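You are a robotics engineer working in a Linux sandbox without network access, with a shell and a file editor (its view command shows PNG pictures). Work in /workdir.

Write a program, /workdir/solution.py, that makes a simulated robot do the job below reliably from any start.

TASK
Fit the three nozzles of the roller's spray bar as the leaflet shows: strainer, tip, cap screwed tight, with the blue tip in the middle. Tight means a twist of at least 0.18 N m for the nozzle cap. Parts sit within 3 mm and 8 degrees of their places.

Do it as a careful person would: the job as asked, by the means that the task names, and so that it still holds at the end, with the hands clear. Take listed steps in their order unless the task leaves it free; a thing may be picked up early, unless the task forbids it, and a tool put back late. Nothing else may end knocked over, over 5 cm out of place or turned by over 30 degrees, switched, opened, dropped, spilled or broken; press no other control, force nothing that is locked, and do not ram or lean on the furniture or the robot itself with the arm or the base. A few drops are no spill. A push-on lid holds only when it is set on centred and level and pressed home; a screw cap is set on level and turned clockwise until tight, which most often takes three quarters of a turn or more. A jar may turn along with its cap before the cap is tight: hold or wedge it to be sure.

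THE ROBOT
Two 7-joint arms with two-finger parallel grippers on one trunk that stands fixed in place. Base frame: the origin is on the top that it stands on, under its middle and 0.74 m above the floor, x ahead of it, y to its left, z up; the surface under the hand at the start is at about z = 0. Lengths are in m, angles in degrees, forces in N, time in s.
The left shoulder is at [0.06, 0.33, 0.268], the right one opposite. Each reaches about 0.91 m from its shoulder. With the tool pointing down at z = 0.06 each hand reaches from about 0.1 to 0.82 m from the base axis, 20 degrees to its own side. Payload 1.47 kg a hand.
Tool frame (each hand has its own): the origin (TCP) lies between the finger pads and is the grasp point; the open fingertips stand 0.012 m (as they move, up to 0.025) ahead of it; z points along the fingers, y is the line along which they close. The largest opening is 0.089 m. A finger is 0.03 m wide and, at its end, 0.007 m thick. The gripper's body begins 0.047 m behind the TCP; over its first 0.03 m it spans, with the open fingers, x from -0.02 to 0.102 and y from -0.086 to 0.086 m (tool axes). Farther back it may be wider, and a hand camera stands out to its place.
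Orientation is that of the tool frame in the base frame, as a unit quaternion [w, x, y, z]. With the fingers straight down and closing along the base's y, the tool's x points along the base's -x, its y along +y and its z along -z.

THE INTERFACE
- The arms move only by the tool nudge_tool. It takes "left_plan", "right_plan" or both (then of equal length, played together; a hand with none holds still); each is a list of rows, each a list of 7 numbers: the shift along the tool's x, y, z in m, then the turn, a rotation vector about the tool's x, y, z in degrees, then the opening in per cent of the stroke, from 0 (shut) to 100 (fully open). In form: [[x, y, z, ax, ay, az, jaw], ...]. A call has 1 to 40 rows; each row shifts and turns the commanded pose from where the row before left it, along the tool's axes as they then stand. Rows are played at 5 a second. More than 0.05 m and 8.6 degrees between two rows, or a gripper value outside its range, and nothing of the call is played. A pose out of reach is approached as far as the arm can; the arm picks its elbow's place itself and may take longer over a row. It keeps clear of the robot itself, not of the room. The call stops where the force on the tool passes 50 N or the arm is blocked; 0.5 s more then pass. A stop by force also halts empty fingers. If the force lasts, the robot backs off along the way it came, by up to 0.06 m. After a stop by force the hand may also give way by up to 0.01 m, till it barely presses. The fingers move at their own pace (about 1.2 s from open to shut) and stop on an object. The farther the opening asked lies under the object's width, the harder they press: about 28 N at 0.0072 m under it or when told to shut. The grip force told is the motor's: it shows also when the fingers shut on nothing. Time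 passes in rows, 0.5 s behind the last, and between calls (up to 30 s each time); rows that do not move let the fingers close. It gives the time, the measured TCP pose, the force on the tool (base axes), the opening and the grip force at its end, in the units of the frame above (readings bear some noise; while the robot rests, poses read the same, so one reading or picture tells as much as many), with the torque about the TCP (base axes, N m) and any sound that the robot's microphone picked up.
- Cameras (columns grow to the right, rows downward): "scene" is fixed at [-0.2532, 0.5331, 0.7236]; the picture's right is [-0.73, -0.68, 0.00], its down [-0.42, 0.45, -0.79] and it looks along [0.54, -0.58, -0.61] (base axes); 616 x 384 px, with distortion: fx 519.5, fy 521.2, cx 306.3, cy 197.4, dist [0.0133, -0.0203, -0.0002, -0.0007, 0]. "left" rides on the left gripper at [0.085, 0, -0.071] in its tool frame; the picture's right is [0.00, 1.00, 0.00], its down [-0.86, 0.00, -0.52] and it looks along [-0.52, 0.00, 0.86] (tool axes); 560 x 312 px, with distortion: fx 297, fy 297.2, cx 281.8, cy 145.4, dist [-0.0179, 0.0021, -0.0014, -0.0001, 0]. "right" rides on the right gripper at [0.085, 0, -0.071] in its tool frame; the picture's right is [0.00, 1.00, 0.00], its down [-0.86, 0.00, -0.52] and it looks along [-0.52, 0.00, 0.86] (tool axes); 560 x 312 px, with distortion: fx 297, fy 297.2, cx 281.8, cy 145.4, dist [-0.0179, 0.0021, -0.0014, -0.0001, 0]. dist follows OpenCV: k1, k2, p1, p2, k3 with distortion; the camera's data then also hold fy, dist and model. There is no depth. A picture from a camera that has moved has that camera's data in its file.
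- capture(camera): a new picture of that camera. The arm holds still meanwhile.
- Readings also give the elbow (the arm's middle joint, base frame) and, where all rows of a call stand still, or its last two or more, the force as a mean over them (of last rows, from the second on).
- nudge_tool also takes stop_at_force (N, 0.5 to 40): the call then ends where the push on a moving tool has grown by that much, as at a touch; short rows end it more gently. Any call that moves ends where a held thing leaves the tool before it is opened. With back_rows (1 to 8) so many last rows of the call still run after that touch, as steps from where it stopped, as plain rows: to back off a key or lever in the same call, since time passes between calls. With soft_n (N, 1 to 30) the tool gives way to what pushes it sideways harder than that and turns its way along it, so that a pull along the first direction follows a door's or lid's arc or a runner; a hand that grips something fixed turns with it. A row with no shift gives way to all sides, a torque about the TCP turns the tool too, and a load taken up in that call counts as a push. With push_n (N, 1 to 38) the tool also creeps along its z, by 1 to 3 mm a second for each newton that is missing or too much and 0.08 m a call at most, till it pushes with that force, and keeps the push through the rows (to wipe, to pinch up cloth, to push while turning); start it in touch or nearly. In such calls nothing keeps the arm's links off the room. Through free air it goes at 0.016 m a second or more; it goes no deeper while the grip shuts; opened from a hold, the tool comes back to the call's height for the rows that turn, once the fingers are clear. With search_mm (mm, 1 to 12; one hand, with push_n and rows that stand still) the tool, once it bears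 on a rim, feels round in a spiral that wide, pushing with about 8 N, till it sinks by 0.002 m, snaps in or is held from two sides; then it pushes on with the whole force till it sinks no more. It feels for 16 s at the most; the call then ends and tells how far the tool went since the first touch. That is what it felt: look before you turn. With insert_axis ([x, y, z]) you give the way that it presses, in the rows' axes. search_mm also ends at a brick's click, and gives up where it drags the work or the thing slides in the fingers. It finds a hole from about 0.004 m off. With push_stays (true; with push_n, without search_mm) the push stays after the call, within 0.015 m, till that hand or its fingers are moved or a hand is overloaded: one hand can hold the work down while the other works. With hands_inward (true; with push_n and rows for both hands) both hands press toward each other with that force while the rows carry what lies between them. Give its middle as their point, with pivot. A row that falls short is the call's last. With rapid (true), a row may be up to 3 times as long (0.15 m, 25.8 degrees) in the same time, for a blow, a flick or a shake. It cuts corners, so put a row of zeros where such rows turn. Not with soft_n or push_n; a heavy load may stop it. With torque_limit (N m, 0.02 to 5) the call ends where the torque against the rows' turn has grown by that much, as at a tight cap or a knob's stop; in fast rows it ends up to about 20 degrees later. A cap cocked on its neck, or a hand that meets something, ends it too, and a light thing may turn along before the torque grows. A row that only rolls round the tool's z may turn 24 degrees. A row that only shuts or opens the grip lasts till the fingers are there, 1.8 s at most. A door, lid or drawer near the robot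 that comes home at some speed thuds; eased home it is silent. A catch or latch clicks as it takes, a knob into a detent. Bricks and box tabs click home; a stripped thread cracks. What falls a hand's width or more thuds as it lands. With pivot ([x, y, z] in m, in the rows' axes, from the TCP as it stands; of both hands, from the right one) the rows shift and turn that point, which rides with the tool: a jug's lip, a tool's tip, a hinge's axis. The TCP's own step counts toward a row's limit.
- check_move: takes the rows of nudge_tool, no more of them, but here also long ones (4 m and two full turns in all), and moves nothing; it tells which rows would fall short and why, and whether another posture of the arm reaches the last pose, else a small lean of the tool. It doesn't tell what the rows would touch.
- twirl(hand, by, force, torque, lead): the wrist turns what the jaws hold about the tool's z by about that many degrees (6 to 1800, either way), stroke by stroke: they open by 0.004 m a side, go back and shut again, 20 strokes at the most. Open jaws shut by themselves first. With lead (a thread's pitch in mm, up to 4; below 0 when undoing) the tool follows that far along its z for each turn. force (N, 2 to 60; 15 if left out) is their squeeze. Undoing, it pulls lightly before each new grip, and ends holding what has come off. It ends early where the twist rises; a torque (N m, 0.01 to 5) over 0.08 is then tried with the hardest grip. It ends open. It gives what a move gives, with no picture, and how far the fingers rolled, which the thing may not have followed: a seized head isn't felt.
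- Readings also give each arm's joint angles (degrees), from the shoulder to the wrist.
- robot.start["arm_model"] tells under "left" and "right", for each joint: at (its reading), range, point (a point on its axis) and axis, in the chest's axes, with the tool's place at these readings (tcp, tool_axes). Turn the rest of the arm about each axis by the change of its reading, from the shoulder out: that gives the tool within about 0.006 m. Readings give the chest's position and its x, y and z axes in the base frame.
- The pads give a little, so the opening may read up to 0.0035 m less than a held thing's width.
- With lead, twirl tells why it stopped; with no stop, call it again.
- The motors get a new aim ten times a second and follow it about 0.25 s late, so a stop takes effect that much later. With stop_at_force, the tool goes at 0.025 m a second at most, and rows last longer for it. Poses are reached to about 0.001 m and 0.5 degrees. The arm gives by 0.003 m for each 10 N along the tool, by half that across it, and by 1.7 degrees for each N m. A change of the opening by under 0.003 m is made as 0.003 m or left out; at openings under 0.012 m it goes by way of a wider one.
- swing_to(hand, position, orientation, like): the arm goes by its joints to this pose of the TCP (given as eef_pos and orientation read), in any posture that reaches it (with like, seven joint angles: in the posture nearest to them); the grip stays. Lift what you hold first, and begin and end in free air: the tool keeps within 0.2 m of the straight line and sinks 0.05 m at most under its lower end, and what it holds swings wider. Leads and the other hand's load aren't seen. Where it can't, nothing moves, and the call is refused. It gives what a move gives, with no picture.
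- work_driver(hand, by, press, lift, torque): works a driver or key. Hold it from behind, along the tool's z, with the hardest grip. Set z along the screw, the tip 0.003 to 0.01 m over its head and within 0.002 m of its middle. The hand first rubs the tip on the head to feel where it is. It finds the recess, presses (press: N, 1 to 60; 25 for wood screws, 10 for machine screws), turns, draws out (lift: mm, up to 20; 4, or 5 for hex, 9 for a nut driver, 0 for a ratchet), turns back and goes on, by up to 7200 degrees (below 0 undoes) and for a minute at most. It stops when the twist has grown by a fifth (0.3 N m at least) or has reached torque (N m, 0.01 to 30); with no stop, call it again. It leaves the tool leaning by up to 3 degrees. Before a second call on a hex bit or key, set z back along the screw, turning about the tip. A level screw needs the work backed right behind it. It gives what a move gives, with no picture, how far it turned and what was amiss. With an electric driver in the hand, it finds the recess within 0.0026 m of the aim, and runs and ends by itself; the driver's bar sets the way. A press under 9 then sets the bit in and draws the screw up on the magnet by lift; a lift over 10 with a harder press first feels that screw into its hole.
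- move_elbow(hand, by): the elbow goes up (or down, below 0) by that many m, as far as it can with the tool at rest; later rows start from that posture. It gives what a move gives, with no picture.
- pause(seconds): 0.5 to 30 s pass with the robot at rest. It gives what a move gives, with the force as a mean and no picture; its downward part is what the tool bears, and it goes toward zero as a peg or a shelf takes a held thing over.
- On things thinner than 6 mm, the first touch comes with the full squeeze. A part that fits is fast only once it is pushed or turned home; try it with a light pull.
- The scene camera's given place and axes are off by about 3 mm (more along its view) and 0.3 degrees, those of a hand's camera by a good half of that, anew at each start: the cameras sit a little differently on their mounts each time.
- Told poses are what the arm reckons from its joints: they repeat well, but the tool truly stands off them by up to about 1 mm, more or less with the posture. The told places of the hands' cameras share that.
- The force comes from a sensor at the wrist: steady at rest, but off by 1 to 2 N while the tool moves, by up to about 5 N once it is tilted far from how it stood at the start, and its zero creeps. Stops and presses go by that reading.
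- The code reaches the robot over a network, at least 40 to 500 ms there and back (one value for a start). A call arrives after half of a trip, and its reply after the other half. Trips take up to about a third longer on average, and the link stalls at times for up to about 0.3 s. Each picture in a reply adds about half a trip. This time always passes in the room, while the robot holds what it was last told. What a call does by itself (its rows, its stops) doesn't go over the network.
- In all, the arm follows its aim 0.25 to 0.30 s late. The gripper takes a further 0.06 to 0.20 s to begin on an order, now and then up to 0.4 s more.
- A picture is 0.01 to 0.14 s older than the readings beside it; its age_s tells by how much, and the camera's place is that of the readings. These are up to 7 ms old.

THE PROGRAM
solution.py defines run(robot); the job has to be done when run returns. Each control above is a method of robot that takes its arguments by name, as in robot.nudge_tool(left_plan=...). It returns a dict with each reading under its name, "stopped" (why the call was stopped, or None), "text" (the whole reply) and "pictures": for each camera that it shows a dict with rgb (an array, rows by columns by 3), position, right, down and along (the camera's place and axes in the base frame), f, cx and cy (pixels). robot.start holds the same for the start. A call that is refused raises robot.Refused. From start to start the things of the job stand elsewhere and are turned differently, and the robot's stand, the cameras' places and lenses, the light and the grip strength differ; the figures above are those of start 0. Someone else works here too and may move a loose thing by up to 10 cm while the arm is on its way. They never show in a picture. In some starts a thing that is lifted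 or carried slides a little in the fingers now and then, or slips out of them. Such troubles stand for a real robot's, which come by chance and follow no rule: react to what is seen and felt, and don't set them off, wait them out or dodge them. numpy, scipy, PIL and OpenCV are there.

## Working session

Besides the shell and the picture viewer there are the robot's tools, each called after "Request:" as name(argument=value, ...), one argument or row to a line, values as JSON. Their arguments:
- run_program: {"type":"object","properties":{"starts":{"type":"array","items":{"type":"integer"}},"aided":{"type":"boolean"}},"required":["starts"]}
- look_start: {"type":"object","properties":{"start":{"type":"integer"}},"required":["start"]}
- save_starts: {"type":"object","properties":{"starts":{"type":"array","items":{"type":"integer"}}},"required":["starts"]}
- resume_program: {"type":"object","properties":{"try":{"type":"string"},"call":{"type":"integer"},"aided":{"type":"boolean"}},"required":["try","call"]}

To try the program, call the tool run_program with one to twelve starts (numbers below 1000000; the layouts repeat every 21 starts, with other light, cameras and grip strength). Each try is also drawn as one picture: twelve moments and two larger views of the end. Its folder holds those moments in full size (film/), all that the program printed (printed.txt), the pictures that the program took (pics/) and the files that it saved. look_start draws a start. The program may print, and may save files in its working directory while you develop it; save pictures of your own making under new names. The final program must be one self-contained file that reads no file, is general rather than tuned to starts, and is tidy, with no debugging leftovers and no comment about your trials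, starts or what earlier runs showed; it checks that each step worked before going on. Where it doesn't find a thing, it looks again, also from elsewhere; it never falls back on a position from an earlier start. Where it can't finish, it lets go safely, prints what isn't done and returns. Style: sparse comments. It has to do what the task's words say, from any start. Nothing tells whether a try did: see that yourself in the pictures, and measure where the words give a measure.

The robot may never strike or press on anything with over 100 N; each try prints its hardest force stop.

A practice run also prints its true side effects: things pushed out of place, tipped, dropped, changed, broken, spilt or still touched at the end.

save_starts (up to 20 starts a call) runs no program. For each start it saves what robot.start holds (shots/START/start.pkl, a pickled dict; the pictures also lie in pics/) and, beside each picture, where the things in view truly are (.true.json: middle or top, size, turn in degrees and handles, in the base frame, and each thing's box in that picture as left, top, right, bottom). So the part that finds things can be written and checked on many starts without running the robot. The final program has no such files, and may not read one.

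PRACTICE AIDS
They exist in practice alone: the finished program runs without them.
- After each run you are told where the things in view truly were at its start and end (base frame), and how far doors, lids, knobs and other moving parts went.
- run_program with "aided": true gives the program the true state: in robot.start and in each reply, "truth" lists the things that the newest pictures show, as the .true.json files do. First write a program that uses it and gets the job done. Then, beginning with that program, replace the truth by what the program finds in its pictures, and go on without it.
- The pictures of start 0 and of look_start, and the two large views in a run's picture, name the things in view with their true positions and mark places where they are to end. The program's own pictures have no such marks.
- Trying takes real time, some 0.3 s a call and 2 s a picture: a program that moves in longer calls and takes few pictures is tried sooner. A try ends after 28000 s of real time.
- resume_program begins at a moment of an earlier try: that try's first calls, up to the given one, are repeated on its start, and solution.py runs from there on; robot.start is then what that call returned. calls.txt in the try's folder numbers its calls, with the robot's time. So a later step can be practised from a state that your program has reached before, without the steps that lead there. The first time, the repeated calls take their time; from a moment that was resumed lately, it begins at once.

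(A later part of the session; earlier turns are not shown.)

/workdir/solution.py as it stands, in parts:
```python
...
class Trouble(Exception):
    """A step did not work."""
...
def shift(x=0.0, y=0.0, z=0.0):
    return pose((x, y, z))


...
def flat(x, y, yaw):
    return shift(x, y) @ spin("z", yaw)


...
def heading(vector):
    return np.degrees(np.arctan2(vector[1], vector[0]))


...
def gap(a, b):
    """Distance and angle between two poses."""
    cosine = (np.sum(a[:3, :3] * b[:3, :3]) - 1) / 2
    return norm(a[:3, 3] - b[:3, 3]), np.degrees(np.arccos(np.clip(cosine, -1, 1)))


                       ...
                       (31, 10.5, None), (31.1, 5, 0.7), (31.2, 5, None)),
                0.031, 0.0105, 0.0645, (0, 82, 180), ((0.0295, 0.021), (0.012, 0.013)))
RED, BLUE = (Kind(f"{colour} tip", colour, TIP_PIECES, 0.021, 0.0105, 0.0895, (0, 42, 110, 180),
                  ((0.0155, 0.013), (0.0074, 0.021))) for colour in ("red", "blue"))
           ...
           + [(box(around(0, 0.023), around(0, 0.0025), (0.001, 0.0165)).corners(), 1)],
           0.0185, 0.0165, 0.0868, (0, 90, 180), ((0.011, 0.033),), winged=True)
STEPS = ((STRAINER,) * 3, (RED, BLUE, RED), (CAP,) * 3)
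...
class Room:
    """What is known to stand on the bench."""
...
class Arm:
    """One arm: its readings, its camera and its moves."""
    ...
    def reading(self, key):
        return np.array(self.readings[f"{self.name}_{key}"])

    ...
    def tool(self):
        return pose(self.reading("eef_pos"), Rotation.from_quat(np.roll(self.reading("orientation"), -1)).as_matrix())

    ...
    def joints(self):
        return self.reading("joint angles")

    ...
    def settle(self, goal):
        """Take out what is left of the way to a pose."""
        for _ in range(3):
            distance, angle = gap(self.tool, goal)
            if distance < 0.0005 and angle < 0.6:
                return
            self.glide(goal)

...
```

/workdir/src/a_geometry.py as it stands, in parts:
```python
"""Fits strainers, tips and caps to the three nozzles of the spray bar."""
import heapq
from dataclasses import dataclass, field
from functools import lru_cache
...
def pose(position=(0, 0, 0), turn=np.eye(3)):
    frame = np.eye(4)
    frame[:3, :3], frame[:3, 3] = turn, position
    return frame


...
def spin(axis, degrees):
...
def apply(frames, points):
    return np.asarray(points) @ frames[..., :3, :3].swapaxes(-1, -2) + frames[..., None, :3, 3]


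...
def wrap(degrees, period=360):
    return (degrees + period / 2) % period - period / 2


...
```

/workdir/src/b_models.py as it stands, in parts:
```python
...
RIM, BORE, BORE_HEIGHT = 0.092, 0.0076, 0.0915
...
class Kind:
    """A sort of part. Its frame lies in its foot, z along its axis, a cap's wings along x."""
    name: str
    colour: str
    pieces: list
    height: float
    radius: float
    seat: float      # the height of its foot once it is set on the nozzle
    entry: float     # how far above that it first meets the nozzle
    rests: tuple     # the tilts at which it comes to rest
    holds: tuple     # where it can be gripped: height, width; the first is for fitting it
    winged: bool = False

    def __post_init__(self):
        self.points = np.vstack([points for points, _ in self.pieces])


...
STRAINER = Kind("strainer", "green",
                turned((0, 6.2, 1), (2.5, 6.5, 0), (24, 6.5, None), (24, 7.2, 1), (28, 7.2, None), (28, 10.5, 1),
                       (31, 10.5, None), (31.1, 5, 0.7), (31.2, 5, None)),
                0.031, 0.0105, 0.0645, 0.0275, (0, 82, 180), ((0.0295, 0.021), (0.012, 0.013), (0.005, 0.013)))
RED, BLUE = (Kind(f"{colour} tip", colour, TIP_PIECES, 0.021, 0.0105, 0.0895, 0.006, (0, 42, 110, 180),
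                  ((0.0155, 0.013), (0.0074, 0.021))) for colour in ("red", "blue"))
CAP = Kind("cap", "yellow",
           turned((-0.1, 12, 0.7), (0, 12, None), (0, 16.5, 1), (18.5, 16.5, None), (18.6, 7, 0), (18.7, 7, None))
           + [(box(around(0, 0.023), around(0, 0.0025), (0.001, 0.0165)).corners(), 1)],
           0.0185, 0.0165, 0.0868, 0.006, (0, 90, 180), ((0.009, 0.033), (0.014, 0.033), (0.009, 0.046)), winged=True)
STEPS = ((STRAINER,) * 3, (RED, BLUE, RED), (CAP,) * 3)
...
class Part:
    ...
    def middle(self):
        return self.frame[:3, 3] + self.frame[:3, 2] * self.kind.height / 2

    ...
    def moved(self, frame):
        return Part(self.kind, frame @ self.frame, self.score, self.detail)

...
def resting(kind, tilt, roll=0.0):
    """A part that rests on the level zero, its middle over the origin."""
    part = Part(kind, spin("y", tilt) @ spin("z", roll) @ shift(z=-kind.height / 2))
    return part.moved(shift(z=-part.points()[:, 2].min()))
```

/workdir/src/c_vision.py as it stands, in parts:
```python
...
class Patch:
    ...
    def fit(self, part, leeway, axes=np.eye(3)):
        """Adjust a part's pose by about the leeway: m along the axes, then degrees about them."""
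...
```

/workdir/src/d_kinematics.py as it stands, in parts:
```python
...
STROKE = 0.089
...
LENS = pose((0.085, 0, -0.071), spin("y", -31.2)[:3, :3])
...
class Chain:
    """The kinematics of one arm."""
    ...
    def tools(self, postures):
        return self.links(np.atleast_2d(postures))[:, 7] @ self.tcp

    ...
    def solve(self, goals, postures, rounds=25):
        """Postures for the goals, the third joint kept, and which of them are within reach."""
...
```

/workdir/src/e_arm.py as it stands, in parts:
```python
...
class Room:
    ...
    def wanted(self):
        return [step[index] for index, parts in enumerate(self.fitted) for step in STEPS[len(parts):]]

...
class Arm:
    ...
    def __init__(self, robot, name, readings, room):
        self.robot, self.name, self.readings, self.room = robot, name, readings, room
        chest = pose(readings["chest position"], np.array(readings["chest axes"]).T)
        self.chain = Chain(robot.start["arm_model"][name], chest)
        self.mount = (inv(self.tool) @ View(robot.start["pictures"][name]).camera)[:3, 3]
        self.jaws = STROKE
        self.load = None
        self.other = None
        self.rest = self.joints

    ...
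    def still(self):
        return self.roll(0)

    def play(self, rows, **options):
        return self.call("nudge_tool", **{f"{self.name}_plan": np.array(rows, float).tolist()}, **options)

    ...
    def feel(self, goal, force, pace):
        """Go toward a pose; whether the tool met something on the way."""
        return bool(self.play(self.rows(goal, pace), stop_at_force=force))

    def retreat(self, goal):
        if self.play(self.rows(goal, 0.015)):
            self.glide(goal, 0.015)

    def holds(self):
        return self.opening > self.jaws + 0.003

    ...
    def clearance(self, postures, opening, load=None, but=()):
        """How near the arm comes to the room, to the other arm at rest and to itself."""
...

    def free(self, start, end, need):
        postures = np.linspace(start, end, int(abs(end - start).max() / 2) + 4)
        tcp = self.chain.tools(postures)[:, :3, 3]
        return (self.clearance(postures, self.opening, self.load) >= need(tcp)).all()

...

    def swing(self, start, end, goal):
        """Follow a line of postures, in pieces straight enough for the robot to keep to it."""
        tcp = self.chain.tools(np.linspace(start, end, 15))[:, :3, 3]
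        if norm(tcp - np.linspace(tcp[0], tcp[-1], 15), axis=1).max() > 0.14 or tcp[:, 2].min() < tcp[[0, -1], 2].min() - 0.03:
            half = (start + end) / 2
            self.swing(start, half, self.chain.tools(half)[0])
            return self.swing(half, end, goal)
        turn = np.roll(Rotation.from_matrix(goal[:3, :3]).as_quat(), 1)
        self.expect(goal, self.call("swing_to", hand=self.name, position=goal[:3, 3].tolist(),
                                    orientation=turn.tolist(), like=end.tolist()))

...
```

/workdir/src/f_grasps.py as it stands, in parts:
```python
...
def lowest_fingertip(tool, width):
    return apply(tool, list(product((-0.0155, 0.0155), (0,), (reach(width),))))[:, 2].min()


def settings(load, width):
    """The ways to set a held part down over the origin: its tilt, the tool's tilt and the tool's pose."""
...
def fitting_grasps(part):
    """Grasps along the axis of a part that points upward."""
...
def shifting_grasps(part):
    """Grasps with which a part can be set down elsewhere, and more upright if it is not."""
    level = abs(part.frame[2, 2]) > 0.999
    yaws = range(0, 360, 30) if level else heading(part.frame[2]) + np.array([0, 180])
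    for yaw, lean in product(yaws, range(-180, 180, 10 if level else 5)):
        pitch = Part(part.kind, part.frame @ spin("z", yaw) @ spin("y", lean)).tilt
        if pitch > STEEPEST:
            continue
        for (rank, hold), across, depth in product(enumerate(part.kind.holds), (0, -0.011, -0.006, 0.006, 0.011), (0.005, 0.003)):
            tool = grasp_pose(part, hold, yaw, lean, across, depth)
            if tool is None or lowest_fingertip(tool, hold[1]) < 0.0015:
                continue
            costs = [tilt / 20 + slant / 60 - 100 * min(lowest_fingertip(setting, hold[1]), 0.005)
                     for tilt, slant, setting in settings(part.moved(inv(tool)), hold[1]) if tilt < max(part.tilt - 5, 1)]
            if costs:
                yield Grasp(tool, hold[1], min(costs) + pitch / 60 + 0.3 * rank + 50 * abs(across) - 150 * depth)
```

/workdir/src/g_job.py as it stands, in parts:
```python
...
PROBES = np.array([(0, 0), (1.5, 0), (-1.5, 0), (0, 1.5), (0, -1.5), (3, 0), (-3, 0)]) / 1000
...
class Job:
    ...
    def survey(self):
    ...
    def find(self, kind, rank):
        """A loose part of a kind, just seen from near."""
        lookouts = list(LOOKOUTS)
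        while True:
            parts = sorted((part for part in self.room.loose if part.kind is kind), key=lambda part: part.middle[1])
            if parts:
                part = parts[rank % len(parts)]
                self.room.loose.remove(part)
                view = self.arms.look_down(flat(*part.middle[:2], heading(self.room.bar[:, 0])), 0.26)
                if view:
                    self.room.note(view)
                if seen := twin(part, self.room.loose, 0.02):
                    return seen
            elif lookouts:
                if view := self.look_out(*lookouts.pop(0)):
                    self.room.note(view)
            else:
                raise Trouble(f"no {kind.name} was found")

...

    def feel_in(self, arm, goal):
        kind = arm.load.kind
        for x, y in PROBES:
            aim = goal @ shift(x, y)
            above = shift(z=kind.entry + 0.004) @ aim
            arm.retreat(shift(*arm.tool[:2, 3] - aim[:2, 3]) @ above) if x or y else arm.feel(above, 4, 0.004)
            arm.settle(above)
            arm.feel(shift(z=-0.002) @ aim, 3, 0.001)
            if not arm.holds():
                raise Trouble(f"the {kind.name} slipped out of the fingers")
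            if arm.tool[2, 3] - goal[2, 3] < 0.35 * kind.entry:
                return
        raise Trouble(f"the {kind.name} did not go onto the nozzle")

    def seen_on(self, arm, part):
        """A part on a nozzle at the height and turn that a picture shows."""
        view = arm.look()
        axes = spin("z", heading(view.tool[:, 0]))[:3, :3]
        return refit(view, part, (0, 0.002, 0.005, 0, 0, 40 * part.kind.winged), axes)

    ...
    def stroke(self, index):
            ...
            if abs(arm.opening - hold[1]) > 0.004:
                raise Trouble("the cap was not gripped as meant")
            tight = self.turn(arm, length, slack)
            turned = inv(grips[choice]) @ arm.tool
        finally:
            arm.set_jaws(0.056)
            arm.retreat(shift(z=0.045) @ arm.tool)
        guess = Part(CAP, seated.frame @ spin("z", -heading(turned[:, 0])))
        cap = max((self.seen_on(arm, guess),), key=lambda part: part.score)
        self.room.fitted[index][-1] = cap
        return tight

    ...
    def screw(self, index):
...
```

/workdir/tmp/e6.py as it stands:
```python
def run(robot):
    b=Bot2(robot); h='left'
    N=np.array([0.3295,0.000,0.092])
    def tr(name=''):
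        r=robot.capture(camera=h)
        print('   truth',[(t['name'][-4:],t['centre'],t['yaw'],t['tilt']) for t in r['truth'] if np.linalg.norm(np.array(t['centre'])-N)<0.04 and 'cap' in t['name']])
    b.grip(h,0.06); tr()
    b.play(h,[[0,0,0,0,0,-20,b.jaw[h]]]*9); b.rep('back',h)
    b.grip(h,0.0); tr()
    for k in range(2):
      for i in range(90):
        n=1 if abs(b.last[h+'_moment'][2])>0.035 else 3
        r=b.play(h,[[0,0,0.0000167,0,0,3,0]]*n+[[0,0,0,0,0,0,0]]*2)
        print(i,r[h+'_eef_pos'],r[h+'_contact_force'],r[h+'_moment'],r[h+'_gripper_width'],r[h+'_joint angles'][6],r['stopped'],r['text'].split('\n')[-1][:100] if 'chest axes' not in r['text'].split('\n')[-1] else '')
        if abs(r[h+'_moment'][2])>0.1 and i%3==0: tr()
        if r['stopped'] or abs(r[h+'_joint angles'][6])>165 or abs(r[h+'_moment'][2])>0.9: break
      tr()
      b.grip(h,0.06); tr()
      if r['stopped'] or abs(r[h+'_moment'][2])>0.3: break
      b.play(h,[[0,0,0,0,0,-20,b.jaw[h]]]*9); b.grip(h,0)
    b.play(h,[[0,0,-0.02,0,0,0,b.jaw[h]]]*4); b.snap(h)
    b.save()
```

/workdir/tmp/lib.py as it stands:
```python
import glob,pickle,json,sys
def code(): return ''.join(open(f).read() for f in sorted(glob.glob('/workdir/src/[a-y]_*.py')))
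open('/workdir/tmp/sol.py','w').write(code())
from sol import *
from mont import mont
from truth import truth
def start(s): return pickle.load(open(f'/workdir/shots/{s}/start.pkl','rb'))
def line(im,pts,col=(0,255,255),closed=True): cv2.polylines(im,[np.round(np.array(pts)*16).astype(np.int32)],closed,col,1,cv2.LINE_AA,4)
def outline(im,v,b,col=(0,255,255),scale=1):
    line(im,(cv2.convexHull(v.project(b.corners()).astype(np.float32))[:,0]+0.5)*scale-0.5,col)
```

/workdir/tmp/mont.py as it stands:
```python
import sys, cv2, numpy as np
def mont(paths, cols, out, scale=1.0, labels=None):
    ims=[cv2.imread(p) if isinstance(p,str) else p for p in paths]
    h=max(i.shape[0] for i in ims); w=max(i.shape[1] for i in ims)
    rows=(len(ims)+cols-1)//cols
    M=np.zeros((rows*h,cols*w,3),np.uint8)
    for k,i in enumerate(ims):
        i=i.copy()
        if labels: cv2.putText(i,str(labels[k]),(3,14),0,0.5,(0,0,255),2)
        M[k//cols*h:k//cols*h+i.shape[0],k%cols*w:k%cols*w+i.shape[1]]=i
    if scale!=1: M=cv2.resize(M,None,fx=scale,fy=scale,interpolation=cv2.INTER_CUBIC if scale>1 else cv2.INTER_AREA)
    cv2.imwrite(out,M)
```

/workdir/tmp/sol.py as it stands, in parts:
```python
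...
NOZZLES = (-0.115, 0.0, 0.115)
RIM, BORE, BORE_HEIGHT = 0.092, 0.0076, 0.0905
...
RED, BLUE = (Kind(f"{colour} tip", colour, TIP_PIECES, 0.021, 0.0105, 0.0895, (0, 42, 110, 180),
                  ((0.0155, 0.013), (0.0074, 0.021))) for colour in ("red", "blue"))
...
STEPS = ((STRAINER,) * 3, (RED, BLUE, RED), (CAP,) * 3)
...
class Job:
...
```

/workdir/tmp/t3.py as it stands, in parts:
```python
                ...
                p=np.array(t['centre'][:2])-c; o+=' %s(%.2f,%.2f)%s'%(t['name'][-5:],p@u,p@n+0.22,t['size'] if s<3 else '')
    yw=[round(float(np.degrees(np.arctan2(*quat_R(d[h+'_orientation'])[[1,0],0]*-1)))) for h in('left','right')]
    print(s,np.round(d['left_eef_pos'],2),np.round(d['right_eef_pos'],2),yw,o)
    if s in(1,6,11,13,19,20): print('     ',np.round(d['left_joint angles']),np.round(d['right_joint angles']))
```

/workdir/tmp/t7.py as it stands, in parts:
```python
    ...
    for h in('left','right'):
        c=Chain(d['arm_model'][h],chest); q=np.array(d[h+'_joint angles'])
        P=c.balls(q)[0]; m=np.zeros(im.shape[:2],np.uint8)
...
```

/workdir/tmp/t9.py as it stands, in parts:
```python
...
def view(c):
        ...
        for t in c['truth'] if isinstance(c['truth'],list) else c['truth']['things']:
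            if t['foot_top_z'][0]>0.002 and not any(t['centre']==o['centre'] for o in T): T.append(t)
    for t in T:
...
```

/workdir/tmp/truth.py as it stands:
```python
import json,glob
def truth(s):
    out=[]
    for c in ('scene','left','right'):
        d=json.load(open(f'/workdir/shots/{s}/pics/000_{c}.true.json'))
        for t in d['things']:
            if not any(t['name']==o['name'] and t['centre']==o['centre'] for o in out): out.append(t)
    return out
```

```bash
cd /workdir && python - <<'E'
def sub(f,a,b):
    s=open(f).read(); assert a in s,(f,a); open(f,'w').write(s.replace(a,b,1))
f='/workdir/src/b_models.py'
sub(f,"    entry: float     # how far above that it first meets the nozzle\n","")
sub(f,"0.0645, 0.0275, (0, 82","0.0645, (0, 82")
sub(f,"0.0895, 0.006, (0, 42","0.0895, (0, 42")
sub(f,"0.0868, 0.006, (0, 90","0.0868, (0, 90")
f='/workdir/src/g_job.py'
s=open(f).read(); i=s.index('    def feel_in'); j=s.index('    def seen_on')
s=s[:i]+'''    def feel_in(self, arm, goal):
        kind = arm.load.kind
        above = shift(z=RIM + 0.008 - kind.seat)
        arm.feel(above @ goal, 4, 0.004)
        for x, y in PROBES:
            aim = goal @ shift(x, y)
            arm.settle(above @ aim)
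            arm.feel(shift(z=-0.002) @ aim, 3, 0.001)
            if not arm.holds():
                raise Trouble(f"the {kind.name} slipped out of the fingers")
            if arm.tool[2, 3] - goal[2, 3] < max(0.0025, RIM - 0.017 - kind.seat):
                return
            arm.retreat(above @ aim)
        raise Trouble(f"the {kind.name} did not go onto the nozzle")

'''+s[j:]
s=s.replace('''        cap = max((self.seen_on(arm, guess),), key=lambda part: part.score)
        self.room.fitted[index][-1] = cap
''','''        self.room.fitted[index][-1] = self.seen_on(arm, guess)
''')
open(f,'w').write(s)
E
cat > tmp/dev.py <<'E'


# ======== development hooks
import pickle, time, traceback
np.set_printoptions(precision=4, suppress=True, linewidth=200)
LOG = []
say = print
_log = open('log.txt', 'w')
def print(*a):
    say(*a, file=_log, flush=True)
    if str(a[0]).startswith(('Trying', 'Nozzle', 'Stopped', 'Not done', 'All three')): say(*a, '@%d' % len(LOG))
def mm(v): return np.round(np.array(v) * 1e3, 1)
_call = Arm.call
def call(self, control, **k):
    try: r = _call(self, control, **k)
    except Trouble as e:
        print('  !!', self.name, e, k.get('like')); raise
    if control != 'pause':
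        o = {a: b for a, b in k.items() if 'plan' not in a and a not in ('hand', 'position', 'orientation', 'like')}
        n = len(k.get(self.name + '_plan', []))
        print('   c%d %5.1f' % (self.robot.n, self.readings['clock']), self.name[0], control[:5], n or '', *o.values(), mm(self.tool[:3, 3]), 'yaw %.1f' % heading(self.tool[:, 0]), 'q', self.joints.round().astype(int), 'w', mm(self.reading('gripper_width')), 'F', self.reading('contact_force'), 'Mz', self.reading('moment')[2], (r or '')[:110], self.readings.get('sound') or '')
        self.readings.pop('sound', None)
    return r
Arm.call = call
_look = Arm.look
class Tap:
    def __init__(s, robot): s._r = robot; s.last = None; s.n = 0
    def __getattr__(s, k):
        a = getattr(s._r, k)
        if k in ('start', 'Refused'): return a
        def f(**kw):
            s.n += 1; r = a(**kw)
            if k == 'capture': s.last = r
            return r
        return f
def things(t): return [] if t is None else t if isinstance(t, list) else t['things']
def flatpart(p): return (p.kind.name, p.frame, p.score, p.detail)
def look(self):
    v = _look(self); r = self.robot.last
    d = dict(r['pictures'][self.name]); d['position'] = v.camera[:3, 3].copy()
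    d.update(tool=v.tool, opening=v.opening, cam=self.name, truth=things(r.get('truth')), bar=self.room.bar, leaflet=self.room.leaflet, tag=traceback.extract_stack()[-2].name,
             load=None if self.load is None else flatpart(self.load), fitted=[[flatpart(p) for p in f] for f in self.room.fitted], loose=[flatpart(p) for p in self.room.loose], call=self.robot.n, fits=[], joints=self.joints)
    LOG.append(d); v.index = len(LOG) - 1; print('   pic', len(LOG) - 1, d['tag'], 'call', self.robot.n)
    return v
Arm.look = look
def tell(view, p):
    s = '%s %s tilt %.0f yaw %.0f sc %.2f' % (p.kind.name, mm(p.middle), p.tilt, heading(p.frame[:, 0]), p.score)
    T = [t for t in LOG[view.index]['truth'] if p.kind.name.split()[0] in t['name']]
    if T:
        t = min(T, key=lambda t: norm(p.middle - t['centre']))
        s += ' | err(tool) %s tilt %s yaw %s' % (mm((p.middle - t['centre']) @ view.tool[:3, :3]), t['tilt'], t['yaw'])
    return s
_refit = refit
def refit(view, part, leeway, *a, **k):
    p = _refit(view, part, leeway, *a, **k)
    LOG[view.index]['fits'].append((flatpart(part), flatpart(p)))
    print('     refit', tell(view, p), 'moved', mm((p.middle - part.middle) @ view.tool[:3, :3]), '%.1f' % gap(p.frame, part.frame)[1])
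    return p
_note = Room.note
def note(self, view):
    before = list(self.loose); _note(self, view)
    for p in self.loose:
        if p not in before: print('     + pic', view.index, tell(view, p), 'det %.0f' % p.detail)
    print('     loose', len(self.loose), 'of', len(self.wanted()))
Room.note = note
def traced(name):
    f = getattr(Job, name)
    def g(self, *a, **k):
        print(' >', name, *[getattr(x, 'name', None) or getattr(x, '__name__', None) or (x.kind.name if isinstance(x, Part) else x if isinstance(x, (int, float)) else '') for x in a])
        return f(self, *a, **k)
    setattr(Job, name, g)
for n in 'calibrate find pick take put_down set_on stroke leave'.split(): traced(n)
_run = run
def run(robot):
    t = time.process_time()
    try: _run(Tap(robot))
    except Exception: say(traceback.format_exc()[-700:])
    pickle.dump(LOG, open('shots.pkl', 'wb')); print('cpu', time.process_time() - t)
E
cat > tmp/build.sh <<'E'
#!/bin/bash
# usage: build.sh [extra.py]  (dev build)   |   build.sh final
cd /workdir
if [ "$1" = final ]; then cat src/[a-y]_*.py > solution.py; else cat src/[a-y]_*.py tmp/dev.py "$@" > solution.py; fi
python -c "import ast;ast.parse(open('/workdir/solution.py').read())" && wc -l solution.py
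E
tmp/build.sh; cd tmp; cat > t10.py <<'E'
from lib import *
import time
for kind in (STRAINER,RED,CAP):
    for tilt in kind.rests:
      for roll in ((50,90) if kind.winged and tilt==90 else (0,)):
        p=resting(kind,tilt,roll).moved(flat(0.3,0,37)); t=time.time()
        F=list(fitting_grasps(p)); G=sorted(shifting_grasps(p),key=lambda g:g.cost)
        s=''
        if G:
            g=G[0]; l=p.moved(inv(g.tool)); s='best cost %.2f w %.3f pitch %.0f low %.4f'%(g.cost,g.width,np.degrees(np.arccos(-g.tool[2,2])),lowest_fingertip(g.tool,g.width))+str([(a,round(b),round(lowest_fingertip(c,g.width),4)) for a,b,c in settings(l,g.width)])+str(l.frame[:3,3].round(4))
        print(kind.name,tilt,roll,len(F),len(G),s,'%.1fs'%(time.time()-t))
E
python t10.py
```

```text
1350 solution.py
strainer 0 0 144 1560 best cost -1.25 w 0.021 pitch 0 low 0.0245[(0, 0, np.float64(0.0245))][0.   0.   0.05] 0.3s
strainer 82 0 0 54 best cost 0.42 w 0.021 pitch 27 low 0.0018[(0, 55, np.float64(0.009)), (82, 27, np.float64(0.0018))][-0.0182  0.      0.0374] 0.1s
strainer 180 0 0 72 best cost 6.23 w 0.013 pitch 60 low 0.0018[(180, 60, np.float64(0.0018)), (82, 38, np.float64(0.0021)), (180, 60, np.float64(0.0018))][-0.0153  0.      0.0199] 0.4s
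red tip 0 0 144 792 best cost -1.25 w 0.013 pitch 0 low 0.0105[(0, 0, np.float64(0.0105))][0.     0.     0.0359] 0.2s
red tip 42 0 144 108 best cost -0.25 w 0.013 pitch 22 low 0.0057[(0, 20, np.float64(0.0074)), (42, 22, np.float64(0.0057))][-0.0053  0.      0.037 ] 0.1s
red tip 110 0 0 4 best cost 3.34 w 0.021 pitch 10 low 0.0028[(42, 58, np.float64(0.0029)), (110, 10, np.float64(0.0028))][0.0183 0.     0.0212] 0.1s
red tip 180 0 0 144 best cost 6.35 w 0.021 pitch 60 low 0.0031[(180, 60, np.float64(0.0031)), (110, 10, np.float64(0.0017)), (180, 60, np.float64(0.0031))][-0.0004 -0.      0.0168] 0.2s
cap 0 0 60 1380 best cost -1.16 w 0.033 pitch 0 low 0.0041[(0, 0, np.float64(0.0041))][0.    0.    0.029] 0.3s
cap 90 50 0 0  0.1s
cap 90 90 0 0  0.1s
cap 180 0 0 88 best cost 5.30 w 0.033 pitch 60 low 0.0033[(90, 30, np.float64(0.0054)), (180, 60, np.float64(0.0033)), (180, 60, np.float64(0.0033))][ 0.0032 -0.      0.0155] 0.3s
```

```bash
cd /workdir && python - <<'E'
def sub(f,a,b):
    s=open(f).read(); assert a in s,(f,a); open(f,'w').write(s.replace(a,b,1))
f='/workdir/src/f_grasps.py'
sub(f,'10 if level else 5','10 if level else 2')
sub(f,' if tilt < max(part.tilt - 5, 1)]',']')
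E
tmp/build.sh; cd tmp; python t10.py | cut -c1-90
```

```text
1350 solution.py
strainer 0 0 144 1560 best cost -1.25 w 0.021 pitch 0 low 0.0245[(0, 0, np.float64(0.0245)
strainer 82 0 0 932 best cost 0.42 w 0.021 pitch 30 low 0.0015[(0, 52, np.float64(0.0095))
strainer 180 0 0 2808 best cost 6.23 w 0.013 pitch 60 low 0.0018[(180, 60, np.float64(0.00
red tip 0 0 144 792 best cost -1.25 w 0.013 pitch 0 low 0.0105[(0, 0, np.float64(0.0105))]
red tip 42 0 144 669 best cost -0.25 w 0.013 pitch 20 low 0.0062[(0, 22, np.float64(0.0069
red tip 110 0 0 568 best cost 3.13 w 0.021 pitch 6 low 0.0026[(110, 6, np.float64(0.0026))
red tip 180 0 0 1032 best cost 6.35 w 0.021 pitch 60 low 0.0031[(180, 60, np.float64(0.003
cap 0 0 60 1380 best cost -1.16 w 0.033 pitch 0 low 0.0041[(0, 0, np.float64(0.0041))][0. 
cap 90 50 0 962 best cost 1.83 w 0.046 pitch 28 low 0.0016[(0, 62, np.float64(0.0037)), (9
cap 90 90 0 944 best cost 3.85 w 0.046 pitch 0 low 0.0115[(90, 0, np.float64(0.0115))][-0.
cap 180 0 0 1002 best cost 5.30 w 0.033 pitch 60 low 0.0033[(90, 30, np.float64(0.0054)), 
```

Request:
run_program(
  starts=[0],
  aided=true,
)

```text
start 0: the program ran to its end; ended at 21 s after 11 calls; force stops 0; side effects: none; picture: runs/018_start0/film.png
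truly, at the start (base frame, m): nozzle strainer middle [0.256, 0.1, 0.016], turned -150.0 degrees; red spray tip middle [0.071, -0.175, 0.011], turned -18.0 degrees; nozzle strainer middle [0.222, -0.09, 0.016], turned -124.0 degrees; blue spray tip middle [0.231, 0.029, 0.011], turned 2.0 degrees; nozzle strainer middle [0.099, 0.126, 0.016], turned -104.0 degrees; red spray tip middle [0.378, -0.306, 0.011], turned -60.0 degrees; nozzle cap middle [0.383, 0.049, 0.009], turned -75.0 degrees; nozzle cap middle [0.289, -0.013, 0.009], turned 100.0 degrees; nozzle cap middle [0.158, -0.085, 0.009], turned 57.0 degrees; spray bar leaflet middle [0.551, 0.056, 0.133], turned -93.0 degrees; hose clips box middle [0.665, 0.47, 0.045], turned -84.0 degrees
truly, at the end (base frame, m): nozzle strainer middle [0.256, 0.1, 0.016], turned -150.0 degrees; red spray tip middle [0.071, -0.175, 0.011], turned -18.0 degrees; nozzle strainer middle [0.222, -0.09, 0.016], turned -124.0 degrees; blue spray tip middle [0.231, 0.029, 0.011], turned 2.0 degrees; nozzle strainer middle [0.099, 0.126, 0.016], turned -104.0 degrees; red spray tip middle [0.378, -0.306, 0.011], turned -60.0 degrees; nozzle cap middle [0.383, 0.049, 0.009], turned -75.0 degrees; nozzle cap middle [0.289, -0.013, 0.009], turned 100.0 degrees; nozzle cap middle [0.158, -0.085, 0.009], turned 57.0 degrees
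Stopped: the right arm has no free way back. @2
Stopped: the right arm has no free way back. @2
Not done: nozzle 1 lacks its strainer, red tip, cap; nozzle 2 lacks its strainer, blue tip, cap; nozzle 3 lacks its strainer, red tip, cap. @2
```

```bash
cd /workdir && cat runs/018_start0/log.txt | cut -c1-170; cd tmp; cat > mock.py <<'E'
"""kinematic mock: no physics; vision replaced by the truth"""
import lib, sol, numpy as np, pickle
from lib import *
B=pickle.load(open('/workdir/tmp/bars.pkl','rb'))
KINDS={'nozzle strainer':STRAINER,'red spray tip':RED,'blue spray tip':BLUE,'nozzle cap':CAP}
class Refused(Exception): pass
class Mock:
    Refused=Refused
    def __init__(s,n):
        s.start=start(n); s.r={k:v for k,v in s.start.items() if k!='pictures'}; s.r['stopped']=None; s.n=0; s.looks=0
        chest=pose(s.r['chest position'],np.array(s.r['chest axes']).T)
        s.chain={h:Chain(s.start['arm_model'][h],chest) for h in('left','right')}
        s.width=None
    def put(s,h,q):
        T=s.chain[h].tools(q)[0]; s.r[h+'_eef_pos']=T[:3,3]; s.r[h+'_orientation']=np.roll(Rotation.from_matrix(T[:3,:3]).as_quat(),1); s.r[h+'_joint angles']=np.array(q); s.n+=1
    def tool(s,h): return pose(s.r[h+'_eef_pos'],Rotation.from_quat(np.roll(s.r[h+'_orientation'],-1)).as_matrix())
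    def swing_to(s,hand,position,orientation,like):
        s.put(hand,np.array(like)); return dict(s.r)
    def pause(s,seconds): return dict(s.r)
    def nudge_tool(s,**k):
        h='left' if 'left_plan' in k else 'right'; T=s.tool(h); q=np.array(s.r[h+'_joint angles'])
        for row in k[h+'_plan']:
            T=T@pose(row[:3],Rotation.from_rotvec(row[3:6],degrees=True).as_matrix()); q=s.chain[h].solve(T[None],q)[0][0]
        s.put(h,q); s.r[h+'_gripper_width']=row[6]/100*STROKE
        return dict(s.r)
def furniture(n):
    bar=B[n][0]; yaw=round(heading(bar[:,0])/45)*45; bar=flat(*bar[:2,3].round(2),yaw)
    L=[t for t in truth(n) if 'leaflet' in t['name']][0]
    y=wrap(L['yaw']+90-yaw,180)+yaw
    return bar,flat(*L['centre'][:2],y)@shift(-0.0965+0.027)
E
cat > t11.py <<'E'
from mock import *
m=Mock(0); job=Job(m); job.room.bar,job.room.leaflet=B[0][:2]
print(B[0][1].round(3),furniture(0)[1].round(3))
for a in job.arms.both:
    p=np.array([[-70,-12,0,35,0,45,0.]])
    print(a.name,a.chain.sense,a.chain.tools(p)[0][:3,3].round(2),a.clearance(p,STROKE),a.chain.limits.tolist())
E
python t11.py
```

```text
   c1   2.8 l swing  [435.2 578.7 731.8] yaw -53.8 q [  6 -25 -25  81 -14  63 -68] w 88.9 F [ 0.9  2.2 -1.3] Mz -0.2  
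   c2   5.1 l swing  [ 147.4  568.4 1073.5] yaw -110.6 q [-70 -12   0  34   0  45   0] w 88.9 F [ 2.4  2.7 -0.1] Mz 0.18  
   c3   8.2 r swing  [ 538.7 -474.8  714.9] yaw 62.9 q [-10 -14  -5  77  -2  61 -70] w 88.9 F [ 0.7 -0.6  0.2] Mz 0.08  
   c4  10.5 r swing  [ 146.8 -567.1 1073.9] yaw 109.7 q [-67 -12  -1  34  -2  46   1] w 88.9 F [ 0.9 -0.6  0. ] Mz -0.08  
   c5  13.9 r swing  [ 401.9 -332.9  709.9] yaw -54.5 q [ 10 -40   0  96 -19  68  46] w 88.9 F [ 0.8 -0.4  0.5] Mz 0.06  
   c6  16.3 r swing  [ 210.8 -167.6  307.3] yaw -1.6 q [ 88 -68   3 159 -37  89  90] w 88.9 F [ 0.4 -0.4  0.4] Mz 0.08  
   pic 0 look_from call 8
   c9  19.7 r swing  [  -9.  -161.5  307.7] yaw -1.5 q [138 -37   5 139 -21 109 141] w 88.9 F [ 0.5 -0.5  0.5] Mz 0.08  
   pic 1 look_from call 11
Stopped: the right arm has no free way back.
 > leave
Stopped: the right arm has no free way back.
Not done: nozzle 1 lacks its strainer, red tip, cap; nozzle 2 lacks its strainer, blue tip, cap; nozzle 3 lacks its strainer, red tip, cap.
cpu 2.17083905
[[ 0.999  0.035  0.     0.457]
 [-0.035  0.999  0.     0.062]
 [ 0.     0.     1.     0.   ]
 [ 0.     0.     0.     1.   ]] [[ 0.999  0.052  0.     0.482]
 [-0.052  0.999  0.     0.06 ]
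 [ 0.     0.     1.     0.   ]
 [ 0.     0.     0.     1.   ]]
left -1.0 [0.15 0.57 1.07] [0.05] [[-175.0, 175.0], [-116.0, 118.0], [-175.0, 175.0], [-3.0, 181.0], [-175.0, 175.0], [-95.0, 178.0], [-175.0, 175.0]]
right 1.0 [ 0.15 -0.57  1.07] [0.05] [[-175.0, 175.0], [-116.0, 118.0], [-175.0, 175.0], [-3.0, 181.0], [-175.0, 175.0], [-95.0, 178.0], [-175.0, 175.0]]
```

```bash
cd /workdir && python - <<'E'
f='/workdir/src/e_arm.py'
s=open(f).read()
i=s.index('    def free(self'); j=s.index('    def swing(self')
s=s[:i]+'''    def detours(self, ends):
        """Postures to pass through: raised ones first, then ever freer ones."""
        for rise, out in ((0.06, 0), (0.14, 0), (0.08, 0.07), (0.14, -0.08)):
            tools = self.chain.tools(ends)
            outward = (tools[:, :3, 3] - self.chain.foot) * (1, 1, 0)
            tools[:, :3, 3] += out * outward / norm(outward, axis=1, keepdims=True) + (0, 0, rise)
            postures, reached = self.chain.solve(tools, ends)
            yield from postures[reached]
        chance = np.random.default_rng(0)
        for spread in np.linspace(0, 1.5, 120):
            posture = ends[0] + chance.uniform(-0.1, 1.1) * (ends[1] - ends[0])
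            posture[1:6] += chance.uniform(0.2, 1) * (np.array([-20, 0, 90, 0, 100]) - posture[1:6])
            posture += spread * chance.normal(0, (40, 20, 10, 25, 10, 20, 40))
            yield posture.clip(*(self.chain.limits + (12, -12)).T)

    def route(self, end):
        """Postures that lead round everything to a posture, or None."""
        ends = np.array([self.chain.solve(self.tool[None], self.joints)[0][0], end])
        places = self.chain.tools(ends)[:, :3, 3]
        spare = self.clearance(ends, self.opening, self.load) - 0.004

        def clear(postures):
            away = norm(self.chain.tools(postures)[:, None, :3, 3] - places, axis=2)
            need = (spare + 0.15 * (away - 0.02).clip(0)).min(1).clip(None, 0.025)
            return (self.clearance(postures, self.opening, self.load) >= need).all()

        def free(a, b):
            return clear(np.linspace(a, b, 7)) and clear(np.linspace(a, b, int(abs(b - a).max() / 2) + 4))

        def attach(ways, posture):
            for way in sorted(ways, key=lambda way: norm(way[-1] - posture) + 20 * len(way))[:3]:
                if free(way[-1], posture):
                    ways.append(way + [posture])
                    return ways[-1]
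            return None

        if free(*ends):
            return list(ends)
        outward, backward = [[ends[0]]], [[ends[1]]]
        for posture in self.detours(ends):
            there, back = attach(outward, posture), attach(backward, posture)
            if there and back:
                return there + back[-2::-1]
        return None

'''+s[j:]
open(f,'w').write(s)
s=open('/workdir/src/a_geometry.py').read().replace('import heapq\n',''); open('/workdir/src/a_geometry.py','w').write(s)
E
cd tmp; cat > mrun.py <<'E'
from mock import *
import time,types,sys
def go(n,verbose=False,parts=None):
    m=Mock(n); bar,leaf=furniture(n); world=[]
    for t in parts or (truth(n)+[t for t in (truth(n+21) if n+21<40 else []) if not any(norm(np.subtract(t['centre'],o['centre']))<0.01 for o in truth(n))]):
        if t['name'] in KINDS:
            k=KINDS[t['name']]; tilt=min(k.rests,key=lambda r:abs(r-t['tilt']))
            world.append(resting(k,tilt).moved(shift(*t['centre'][:2],round(t['foot_top_z'][0],3))@spin('z',t['yaw'])))
    out=[]; ang={}
    def look(self): m.looks+=1; return types.SimpleNamespace(tool=self.tool,camera=self.tool@LENS)
    def place(self,views): self.room.bar,self.room.leaflet=bar,leaf; return True
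    def note(self,view): self.loose=list(world)
    def refit(view,part,*a,**k): return Part(part.kind,part.frame,1.0)
    def set_jaws(self,o): self.jaws=o; self.play(self.still())
    def nudge(**k):
        r=Mock.nudge_tool(m,**k); h='left' if 'left_plan' in k else 'right'
        if r[h+'_gripper_width']<0.026: m.r[h+'_gripper_width']+=0.008
        return dict(m.r)
    m.nudge_tool=nudge
    def take(self,arm,part,g):
        O['take'](self,arm,part,g); world.remove(part); out.append('%s%s(%.0f)'%(arm.name[0].upper(),part.kind.name[0],np.degrees(np.arccos(-g.tool[2,2].clip(-1,1)))))
    def put_down(self,arm,arms):
        O['put_down'](self,arm,arms); world.append(self.room.loose[-1]); out.append('put%.0f'%world[-1].tilt)
    def turn(self,arm,length,slack):
        O['turn'](self,arm,length,slack); k=tuple(arm.tool[:2,3].round(1)); ang[k]=ang.get(k,0)+length; out.append(arm.name[0]+str(length//30)); return ang[k]>=540
    def travel(self,p,g=None):
        r=O['travel'](self,p,g)
        if not r: out.append('NOWAY')
        return r
    Arm.look,Job.place_furniture,Room.note,Job.take,Job.put_down,Job.turn,Arm.travel=look,place,note,take,put_down,turn,travel
    sol.refit=refit; sol.find_bore=lambda view,guess: np.array([*guess[:2],BORE_HEIGHT]); sol.print=lambda *a: out.append('['+a[0][:60]+']') if 'was found' not in a[0] else None
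    t=time.time(); N=len(world); run(m)
    print(n,'parts',N,'calls',m.n,'looks',m.looks,'%.0fs'%(time.time()-t),' '.join(out),flush=True)
O=dict(take=Job.take,put_down=Job.put_down,turn=Job.turn,travel=Arm.travel)
_find=Job.find
def find(self,kind,rank):
    if not any(p.kind is kind for p in self.room.loose): raise Trouble('none was found')
    return _find(self,kind,rank)
Job.find=find
def work(self):
    self.survey()
    for number,step in enumerate(STEPS):
        for index,kind in enumerate(step):
            try: self.fit(kind,index)
            except Trouble: self.room.fitted[index].append(Part(kind,shift(*apply(self.room.bar,[(0,NOZZLES[index],kind.seat)])[0])))
            if kind is CAP: self.screw(index)
Job.work=work
if __name__=='__main__':
    for n in sys.argv[1:]: go(int(n))
E
export OMP_NUM_THREADS=1 OPENBLAS_NUM_THREADS=1; python -c "import lib"; (python mrun.py 0 1 2 3 4 5 6 7 8 9 10 > o1.txt 2>&1 &  sleep 2; python mrun.py 11 12 13 14 15 16 17 18 19 20 > o2.txt 2>&1; wait); cat o1.txt o2.txt | sed 's/\[All three nozzles are fitted and tight.\]/OK/' | cut -c1-420
```

```text
0 parts 9 calls 253 looks 80 14s Rs(0) Rs(0) Rs(0) Rr(0) Rb(0) Lr(0) Lc(0) l6 l6 l6 Lc(0) put0 Lc(0) l6 l6 l6 Lc(0) put0 Lc(0) l6 l6 l6 OK
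1 parts 9 calls 251 looks 90 33s Ls(0) Ls(0) Rs(0) Rr(0) Rr(0) Lc(40) put0 Lc(0) l6 l6 l6 Lc(0) l6 l6 l6 Lc(0) l6 l6 l6 OK
2 parts 9 calls 282 looks 85 13s Ls(0) Ls(0) Ls(0) Rr(10) put0 Rr(40) put0 Lr(0) Lb(0) Lr(0) Lc(0) l6 l6 l6 Lc(0) l6 l6 l6 Lc(0) put0 Lc(0) l6 l6 l6 OK
3 parts 9 calls 289 looks 85 14s Ls(0) Rs(0) Rs(20) put0 Rs(0) Rr(0) Rb(0) Rr(0) put0 Rr(0) Lc(0) l6 l6 l6 Rc(0) r6 r6 r6 Rc(10) put0 Rc(0) r6 r6 r6 OK
4 parts 9 calls 271 looks 80 14s Ls(0) Rs(0) Rs(0) Rr(40) put0 Lr(0) Lb(0) Lr(0) Lc(0) put0 Lc(0) l6 l6 l6 Lc(0) l6 l6 l6 Lc(0) l6 l6 l6 OK
5 parts 9 calls 367 looks 115 24s Ls(0) Ls(0) Ls(0) Rr(0) Rb(0) Lr(0) Lc(0) l6 l6 l6 Lc(10) put0 Lc(10) put0 Lc(10) put0 Lc(10) put0 Lc(10) put0 Lc(10) put0 Lc(10) put0 Lc(10) put0 Lc(10) put0 Lc(10) l6 l6 l6 Rc(0) r6 r6 r6 OK
6 parts 9 calls 273 looks 83 13s Rs(0) Ls(0) Ls(30) put0 Ls(0) Rr(0) Rb(0) Rr(20) put0 Rr(0) Rc(0) r6 r6 r6 Lc(20) put0 Lc(0) l6 l6 l6 Rc(0) r6 r6 r6 OK
7 parts 8 calls 242 looks 74 9s Rs(0) Rs(0) Ls(0) Lr(0) Lb(0) Lc(0) l6 l6 l6 Lc(0) l6 l6 l6 Lc(0) l6 l6 l6 OK
8 parts 9 calls 276 looks 100 16s Rs(0) put0 Rs(0) Rs(10) put0 Rs(0) Rs(0) Lr(20) put0 Lr(0) Lr(0) Lc(0) l6 l6 l6 Lc(0) l6 l6 l6 Lc(0) l6 l6 l6 OK
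9 parts 8 calls 260 looks 79 13s Ls(0) Ls(0) Rs(0) Rr(0) Rb(0) Lc(30) put0 Lc(0) l6 l6 l6 Lc(0) l6 l6 l6 Lc(0) l6 l6 l6 OK
10 parts 9 calls 264 looks 75 10s Ls(0) Ls(0) Rs(0) Rr(0) Rb(0) Lr(20) put0 Lr(0) Lc(0) l6 l6 l6 Lc(0) l6 l6 l6 Lc(0) l6 l6 l6 OK
11 parts 9 calls 245 looks 73 8s Rs(0) Ls(0) Ls(0) Rr(0) Rb(0) Rr(0) put0 Lr(0) Lc(0) l6 l6 l6 Lc(0) l6 l6 l6 Lc(0) l6 l6 l6 OK
12 parts 9 calls 278 looks 99 77s Ls(0) Ls(0) Rs(10) put0 Rs(0) Rr(30) put0 Lr(0) Lb(0) Lr(0) Rc(0) r6 r6 r6 Rc(0) r6 r6 r6 r6 r6 r6 OK
13 parts 9 calls 257 looks 73 9s Ls(0) Ls(0) Ls(0) Rr(0) Rb(0) Lr(0) Rc(0) r6 r6 r6 Rc(0) r6 r6 r6 Rc(0) put0 Lc(0) l6 l6 l6 OK
14 parts 8 calls 269 looks 79 12s Ls(0) Ls(0) Ls(0) Lr(0) Lb(0) Lc(30) put0 Lc(0) l6 l6 l6 Lc(0) l6 l6 l6 Lc(0) l6 l6 l6 OK
15 parts 9 calls 249 looks 90 11s Ls(0) Ls(0) Rs(10) put0 Rs(0) Rr(0) Rb(0) Rc(0) r6 r6 r6 Rc(0) r6 r6 r6 Rc(0) r6 r6 r6 OK
16 parts 9 calls 221 looks 70 7s Rs(0) Rs(0) Rs(0) Rr(0) Lb(0) Lr(0) Lc(0) l6 l6 l6 Lc(0) l6 l6 l6 Lc(0) l6 l6 l6 OK
17 parts 9 calls 276 looks 85 14s Ls(10) put0 Ls(0) Ls(0) Ls(0) Rr(0) Lb(20) put0 Lb(0) Lr(20) put0 Lr(0) Lc(0) l6 l6 l6 Lc(0) l6 l6 l6 Rc(0) r6 r6 r6 OK
18 parts 9 calls 246 looks 87 20s Ls(0) Ls(0) Rs(0) Lr(0) Lb(0) Lc(0) l6 l6 l6 Rc(0) r6 r6 r6 Rc(0) r6 r6 r6 OK
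19 parts 9 calls 264 looks 78 11s Rs(0) Ls(0) Ls(0) Rr(10) put0 Rr(0) Lb(0) Rr(0) put0 Rr(0) Rc(0) r6 r6 r6 Rc(0) r6 r6 r6 Lc(0) l6 l6 l6 OK
20 parts 9 calls 230 looks 70 8s Rs(0) Ls(0) Ls(0) Lr(0) Lb(0) Rr(0) Rc(0) r6 r6 r6 Rc(0) r6 r6 r6 Rc(0) r6 r6 r6 OK
```

```bash
cd /workdir/tmp && sed -i "s/round(t\['foot_top_z'\]\[0\],3)/round(t['foot_top_z'][0],3)*(tilt==0)/" mrun.py && cat > t12.py <<'E'
from mrun import *
import mrun
_pd=O['put_down']; _pick=Job.pick
def pd(self,arm,arms):
    _pd(self,arm,arms); p=self.room.loose[-1]; print('   put',p.middle.round(3),apply(inv(self.room.bar),[p.middle]).round(3),round(heading(p.frame[:,0])),[a.name for a in arms])
O['put_down']=pd
def pick(self,part,grasps,arms=None):
    r=_pick(self,part,grasps,arms)
    if not r: print('   no',grasps.__name__,part.kind.name,part.middle.round(3),apply(inv(self.room.bar),[part.middle]).round(3),round(heading(part.frame[:,0])),arms and [a.name for a in arms])
    return r
Job.pick=pick
for n in sys.argv[1:]: go(int(n))
E
python t12.py 5 12 0 2>&1 | uniq | cut -c1-200 | head -60
```

```text
   no fitting_grasps cap [0.107 0.021 0.009] [[-0.223  0.121  0.009]] 3 ['left', 'right']
   put [0.12  0.02  0.005] [[-0.21   0.12   0.005]] 0 ['left', 'right']
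   no fitting_grasps cap [0.12  0.02  0.005] [[-0.21   0.12   0.005]] 0 ['left', 'right']
   put [0.12  0.02  0.005] [[-0.21   0.12   0.005]] 0 ['left', 'right']
   no fitting_grasps cap [0.12  0.02  0.005] [[-0.21   0.12   0.005]] 0 ['left', 'right']
   put [0.12  0.02  0.005] [[-0.21   0.12   0.005]] 0 ['left', 'right']
   no fitting_grasps cap [0.12  0.02  0.005] [[-0.21   0.12   0.005]] 0 ['left', 'right']
   put [0.12  0.02  0.005] [[-0.21   0.12   0.005]] 0 ['left', 'right']
   no fitting_grasps cap [0.12  0.02  0.005] [[-0.21   0.12   0.005]] 0 ['left', 'right']
   put [0.12  0.02  0.005] [[-0.21   0.12   0.005]] 0 ['left', 'right']
   no fitting_grasps cap [0.12  0.02  0.005] [[-0.21   0.12   0.005]] 0 ['left', 'right']
   put [0.12  0.02  0.005] [[-0.21   0.12   0.005]] 0 ['left', 'right']
   no fitting_grasps cap [0.12  0.02  0.005] [[-0.21   0.12   0.005]] 0 ['left', 'right']
   put [0.12  0.02  0.005] [[-0.21   0.12   0.005]] 0 ['left', 'right']
   no fitting_grasps cap [0.12  0.02  0.005] [[-0.21   0.12   0.005]] 0 ['left', 'right']
   put [0.12  0.02  0.005] [[-0.21   0.12   0.005]] 0 ['left', 'right']
   no fitting_grasps cap [0.12  0.02  0.005] [[-0.21   0.12   0.005]] 0 ['left', 'right']
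   put [0.12  0.02  0.005] [[-0.21   0.12   0.005]] 0 ['left', 'right']
   no fitting_grasps cap [0.12  0.02  0.005] [[-0.21   0.12   0.005]] 0 ['left', 'right']
5 parts 9 calls 367 looks 115 24s Ls(0) Ls(0) Ls(0) Rr(0) Rb(0) Lr(0) Lc(0) l6 l6 l6 Lc(10) put0 Lc(10) put0 Lc(10) put0 Lc(10) put0 Lc(10) put0 Lc(10) put0 Lc(10) put0 Lc(10) put0 Lc(10) put0 Lc(10) 
   no fitting_grasps strainer [0.204 0.229 0.02 ] [[-0.116  0.329  0.02 ]] -136 ['left', 'right']
   put [ 0.21  -0.04   0.012] [[-0.11   0.06   0.012]] -120 ['left', 'right']
   no fitting_grasps red tip [ 0.19  -0.416  0.01 ] [[-0.13  -0.316  0.01 ]] 61 ['left', 'right']
   put [ 0.09  -0.16   0.007] [[-0.23  -0.06   0.007]] 180 ['left', 'right']
   no fitting_grasps cap [0.095 0.017 0.009] [[-0.225  0.117  0.009]] -105 ['left', 'right']
   no shifting_grasps cap [0.095 0.017 0.009] [[-0.225  0.117  0.009]] -105 None
   no fitting_grasps cap [0.095 0.017 0.009] [[-0.225  0.117  0.009]] -105 ['left', 'right']
   no shifting_grasps cap [0.095 0.017 0.009] [[-0.225  0.117  0.009]] -105 None
   no fitting_grasps cap [0.095 0.017 0.009] [[-0.225  0.117  0.009]] -105 ['left', 'right']
   no shifting_grasps cap [0.095 0.017 0.009] [[-0.225  0.117  0.009]] -105 None
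   no fitting_grasps cap [0.095 0.017 0.009] [[-0.225  0.117  0.009]] -105 ['left', 'right']
   no shifting_grasps cap [0.095 0.017 0.009] [[-0.225  0.117  0.009]] -105 None
   no fitting_grasps cap [0.095 0.017 0.009] [[-0.225  0.117  0.009]] -105 ['left', 'right']
   no shifting_grasps cap [0.095 0.017 0.009] [[-0.225  0.117  0.009]] -105 None
   no fitting_grasps cap [0.095 0.017 0.009] [[-0.225  0.117  0.009]] -105 ['left', 'right']
   no shifting_grasps cap [0.095 0.017 0.009] [[-0.225  0.117  0.009]] -105 None
   no fitting_grasps cap [0.095 0.017 0.009] [[-0.225  0.117  0.009]] -105 ['left', 'right']
   no shifting_grasps cap [0.095 0.017 0.009] [[-0.225  0.117  0.009]] -105 None
   no fitting_grasps cap [0.095 0.017 0.009] [[-0.225  0.117  0.009]] -105 ['left', 'right']
   no shifting_grasps cap [0.095 0.017 0.009] [[-0.225  0.117  0.009]] -105 None
   no fitting_grasps cap [0.095 0.017 0.009] [[-0.225  0.117  0.009]] -105 ['left', 'right']
   no shifting_grasps cap [0.095 0.017 0.009] [[-0.225  0.117  0.009]] -105 None
   no fitting_grasps cap [0.095 0.017 0.009] [[-0.225  0.117  0.009]] -105 ['left', 'right']
   no shifting_grasps cap [0.095 0.017 0.009] [[-0.225  0.117  0.009]] -105 None
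   no fitting_grasps cap [0.095 0.017 0.009] [[-0.225  0.117  0.009]] -105 ['left', 'right']
   no shifting_grasps cap [0.095 0.017 0.009] [[-0.225  0.117  0.009]] -105 None
   no fitting_grasps cap [0.095 0.017 0.009] [[-0.225  0.117  0.009]] -105 ['left', 'right']
   no shifting_grasps cap [0.095 0.017 0.009] [[-0.225  0.117  0.009]] -105 None
12 parts 9 calls 278 looks 99 68s Ls(0) Ls(0) Rs(10) put0 Rs(0) Rr(30) put0 Lr(0) Lb(0) Lr(0) Rc(0) r6 r6 r6 Rc(0) r6 r6 r6 r6 r6 r6 [All three nozzles are fitted and tight.]
   no fitting_grasps cap [ 0.289 -0.013  0.009] [[-0.051 -0.013  0.009]] 100 ['left', 'right']
   put [ 0.25  -0.04   0.005] [[-0.09  -0.04   0.005]] 90 ['left', 'right']
   no fitting_grasps cap [0.383 0.049 0.009] [[0.043 0.049 0.009]] -75 ['left', 'right']
   put [0.25  0.06  0.005] [[-0.09   0.06   0.005]] -90 ['left', 'right']
0 parts 9 calls 253 looks 80 12s Rs(0) Rs(0) Rs(0) Rr(0) Rb(0) Lr(0) Lc(0) l6 l6 l6 Lc(0) put0 Lc(0) l6 l6 l6 Lc(0) put0 Lc(0) l6 l6 l6 [All three nozzles are fitted and tight.]
```

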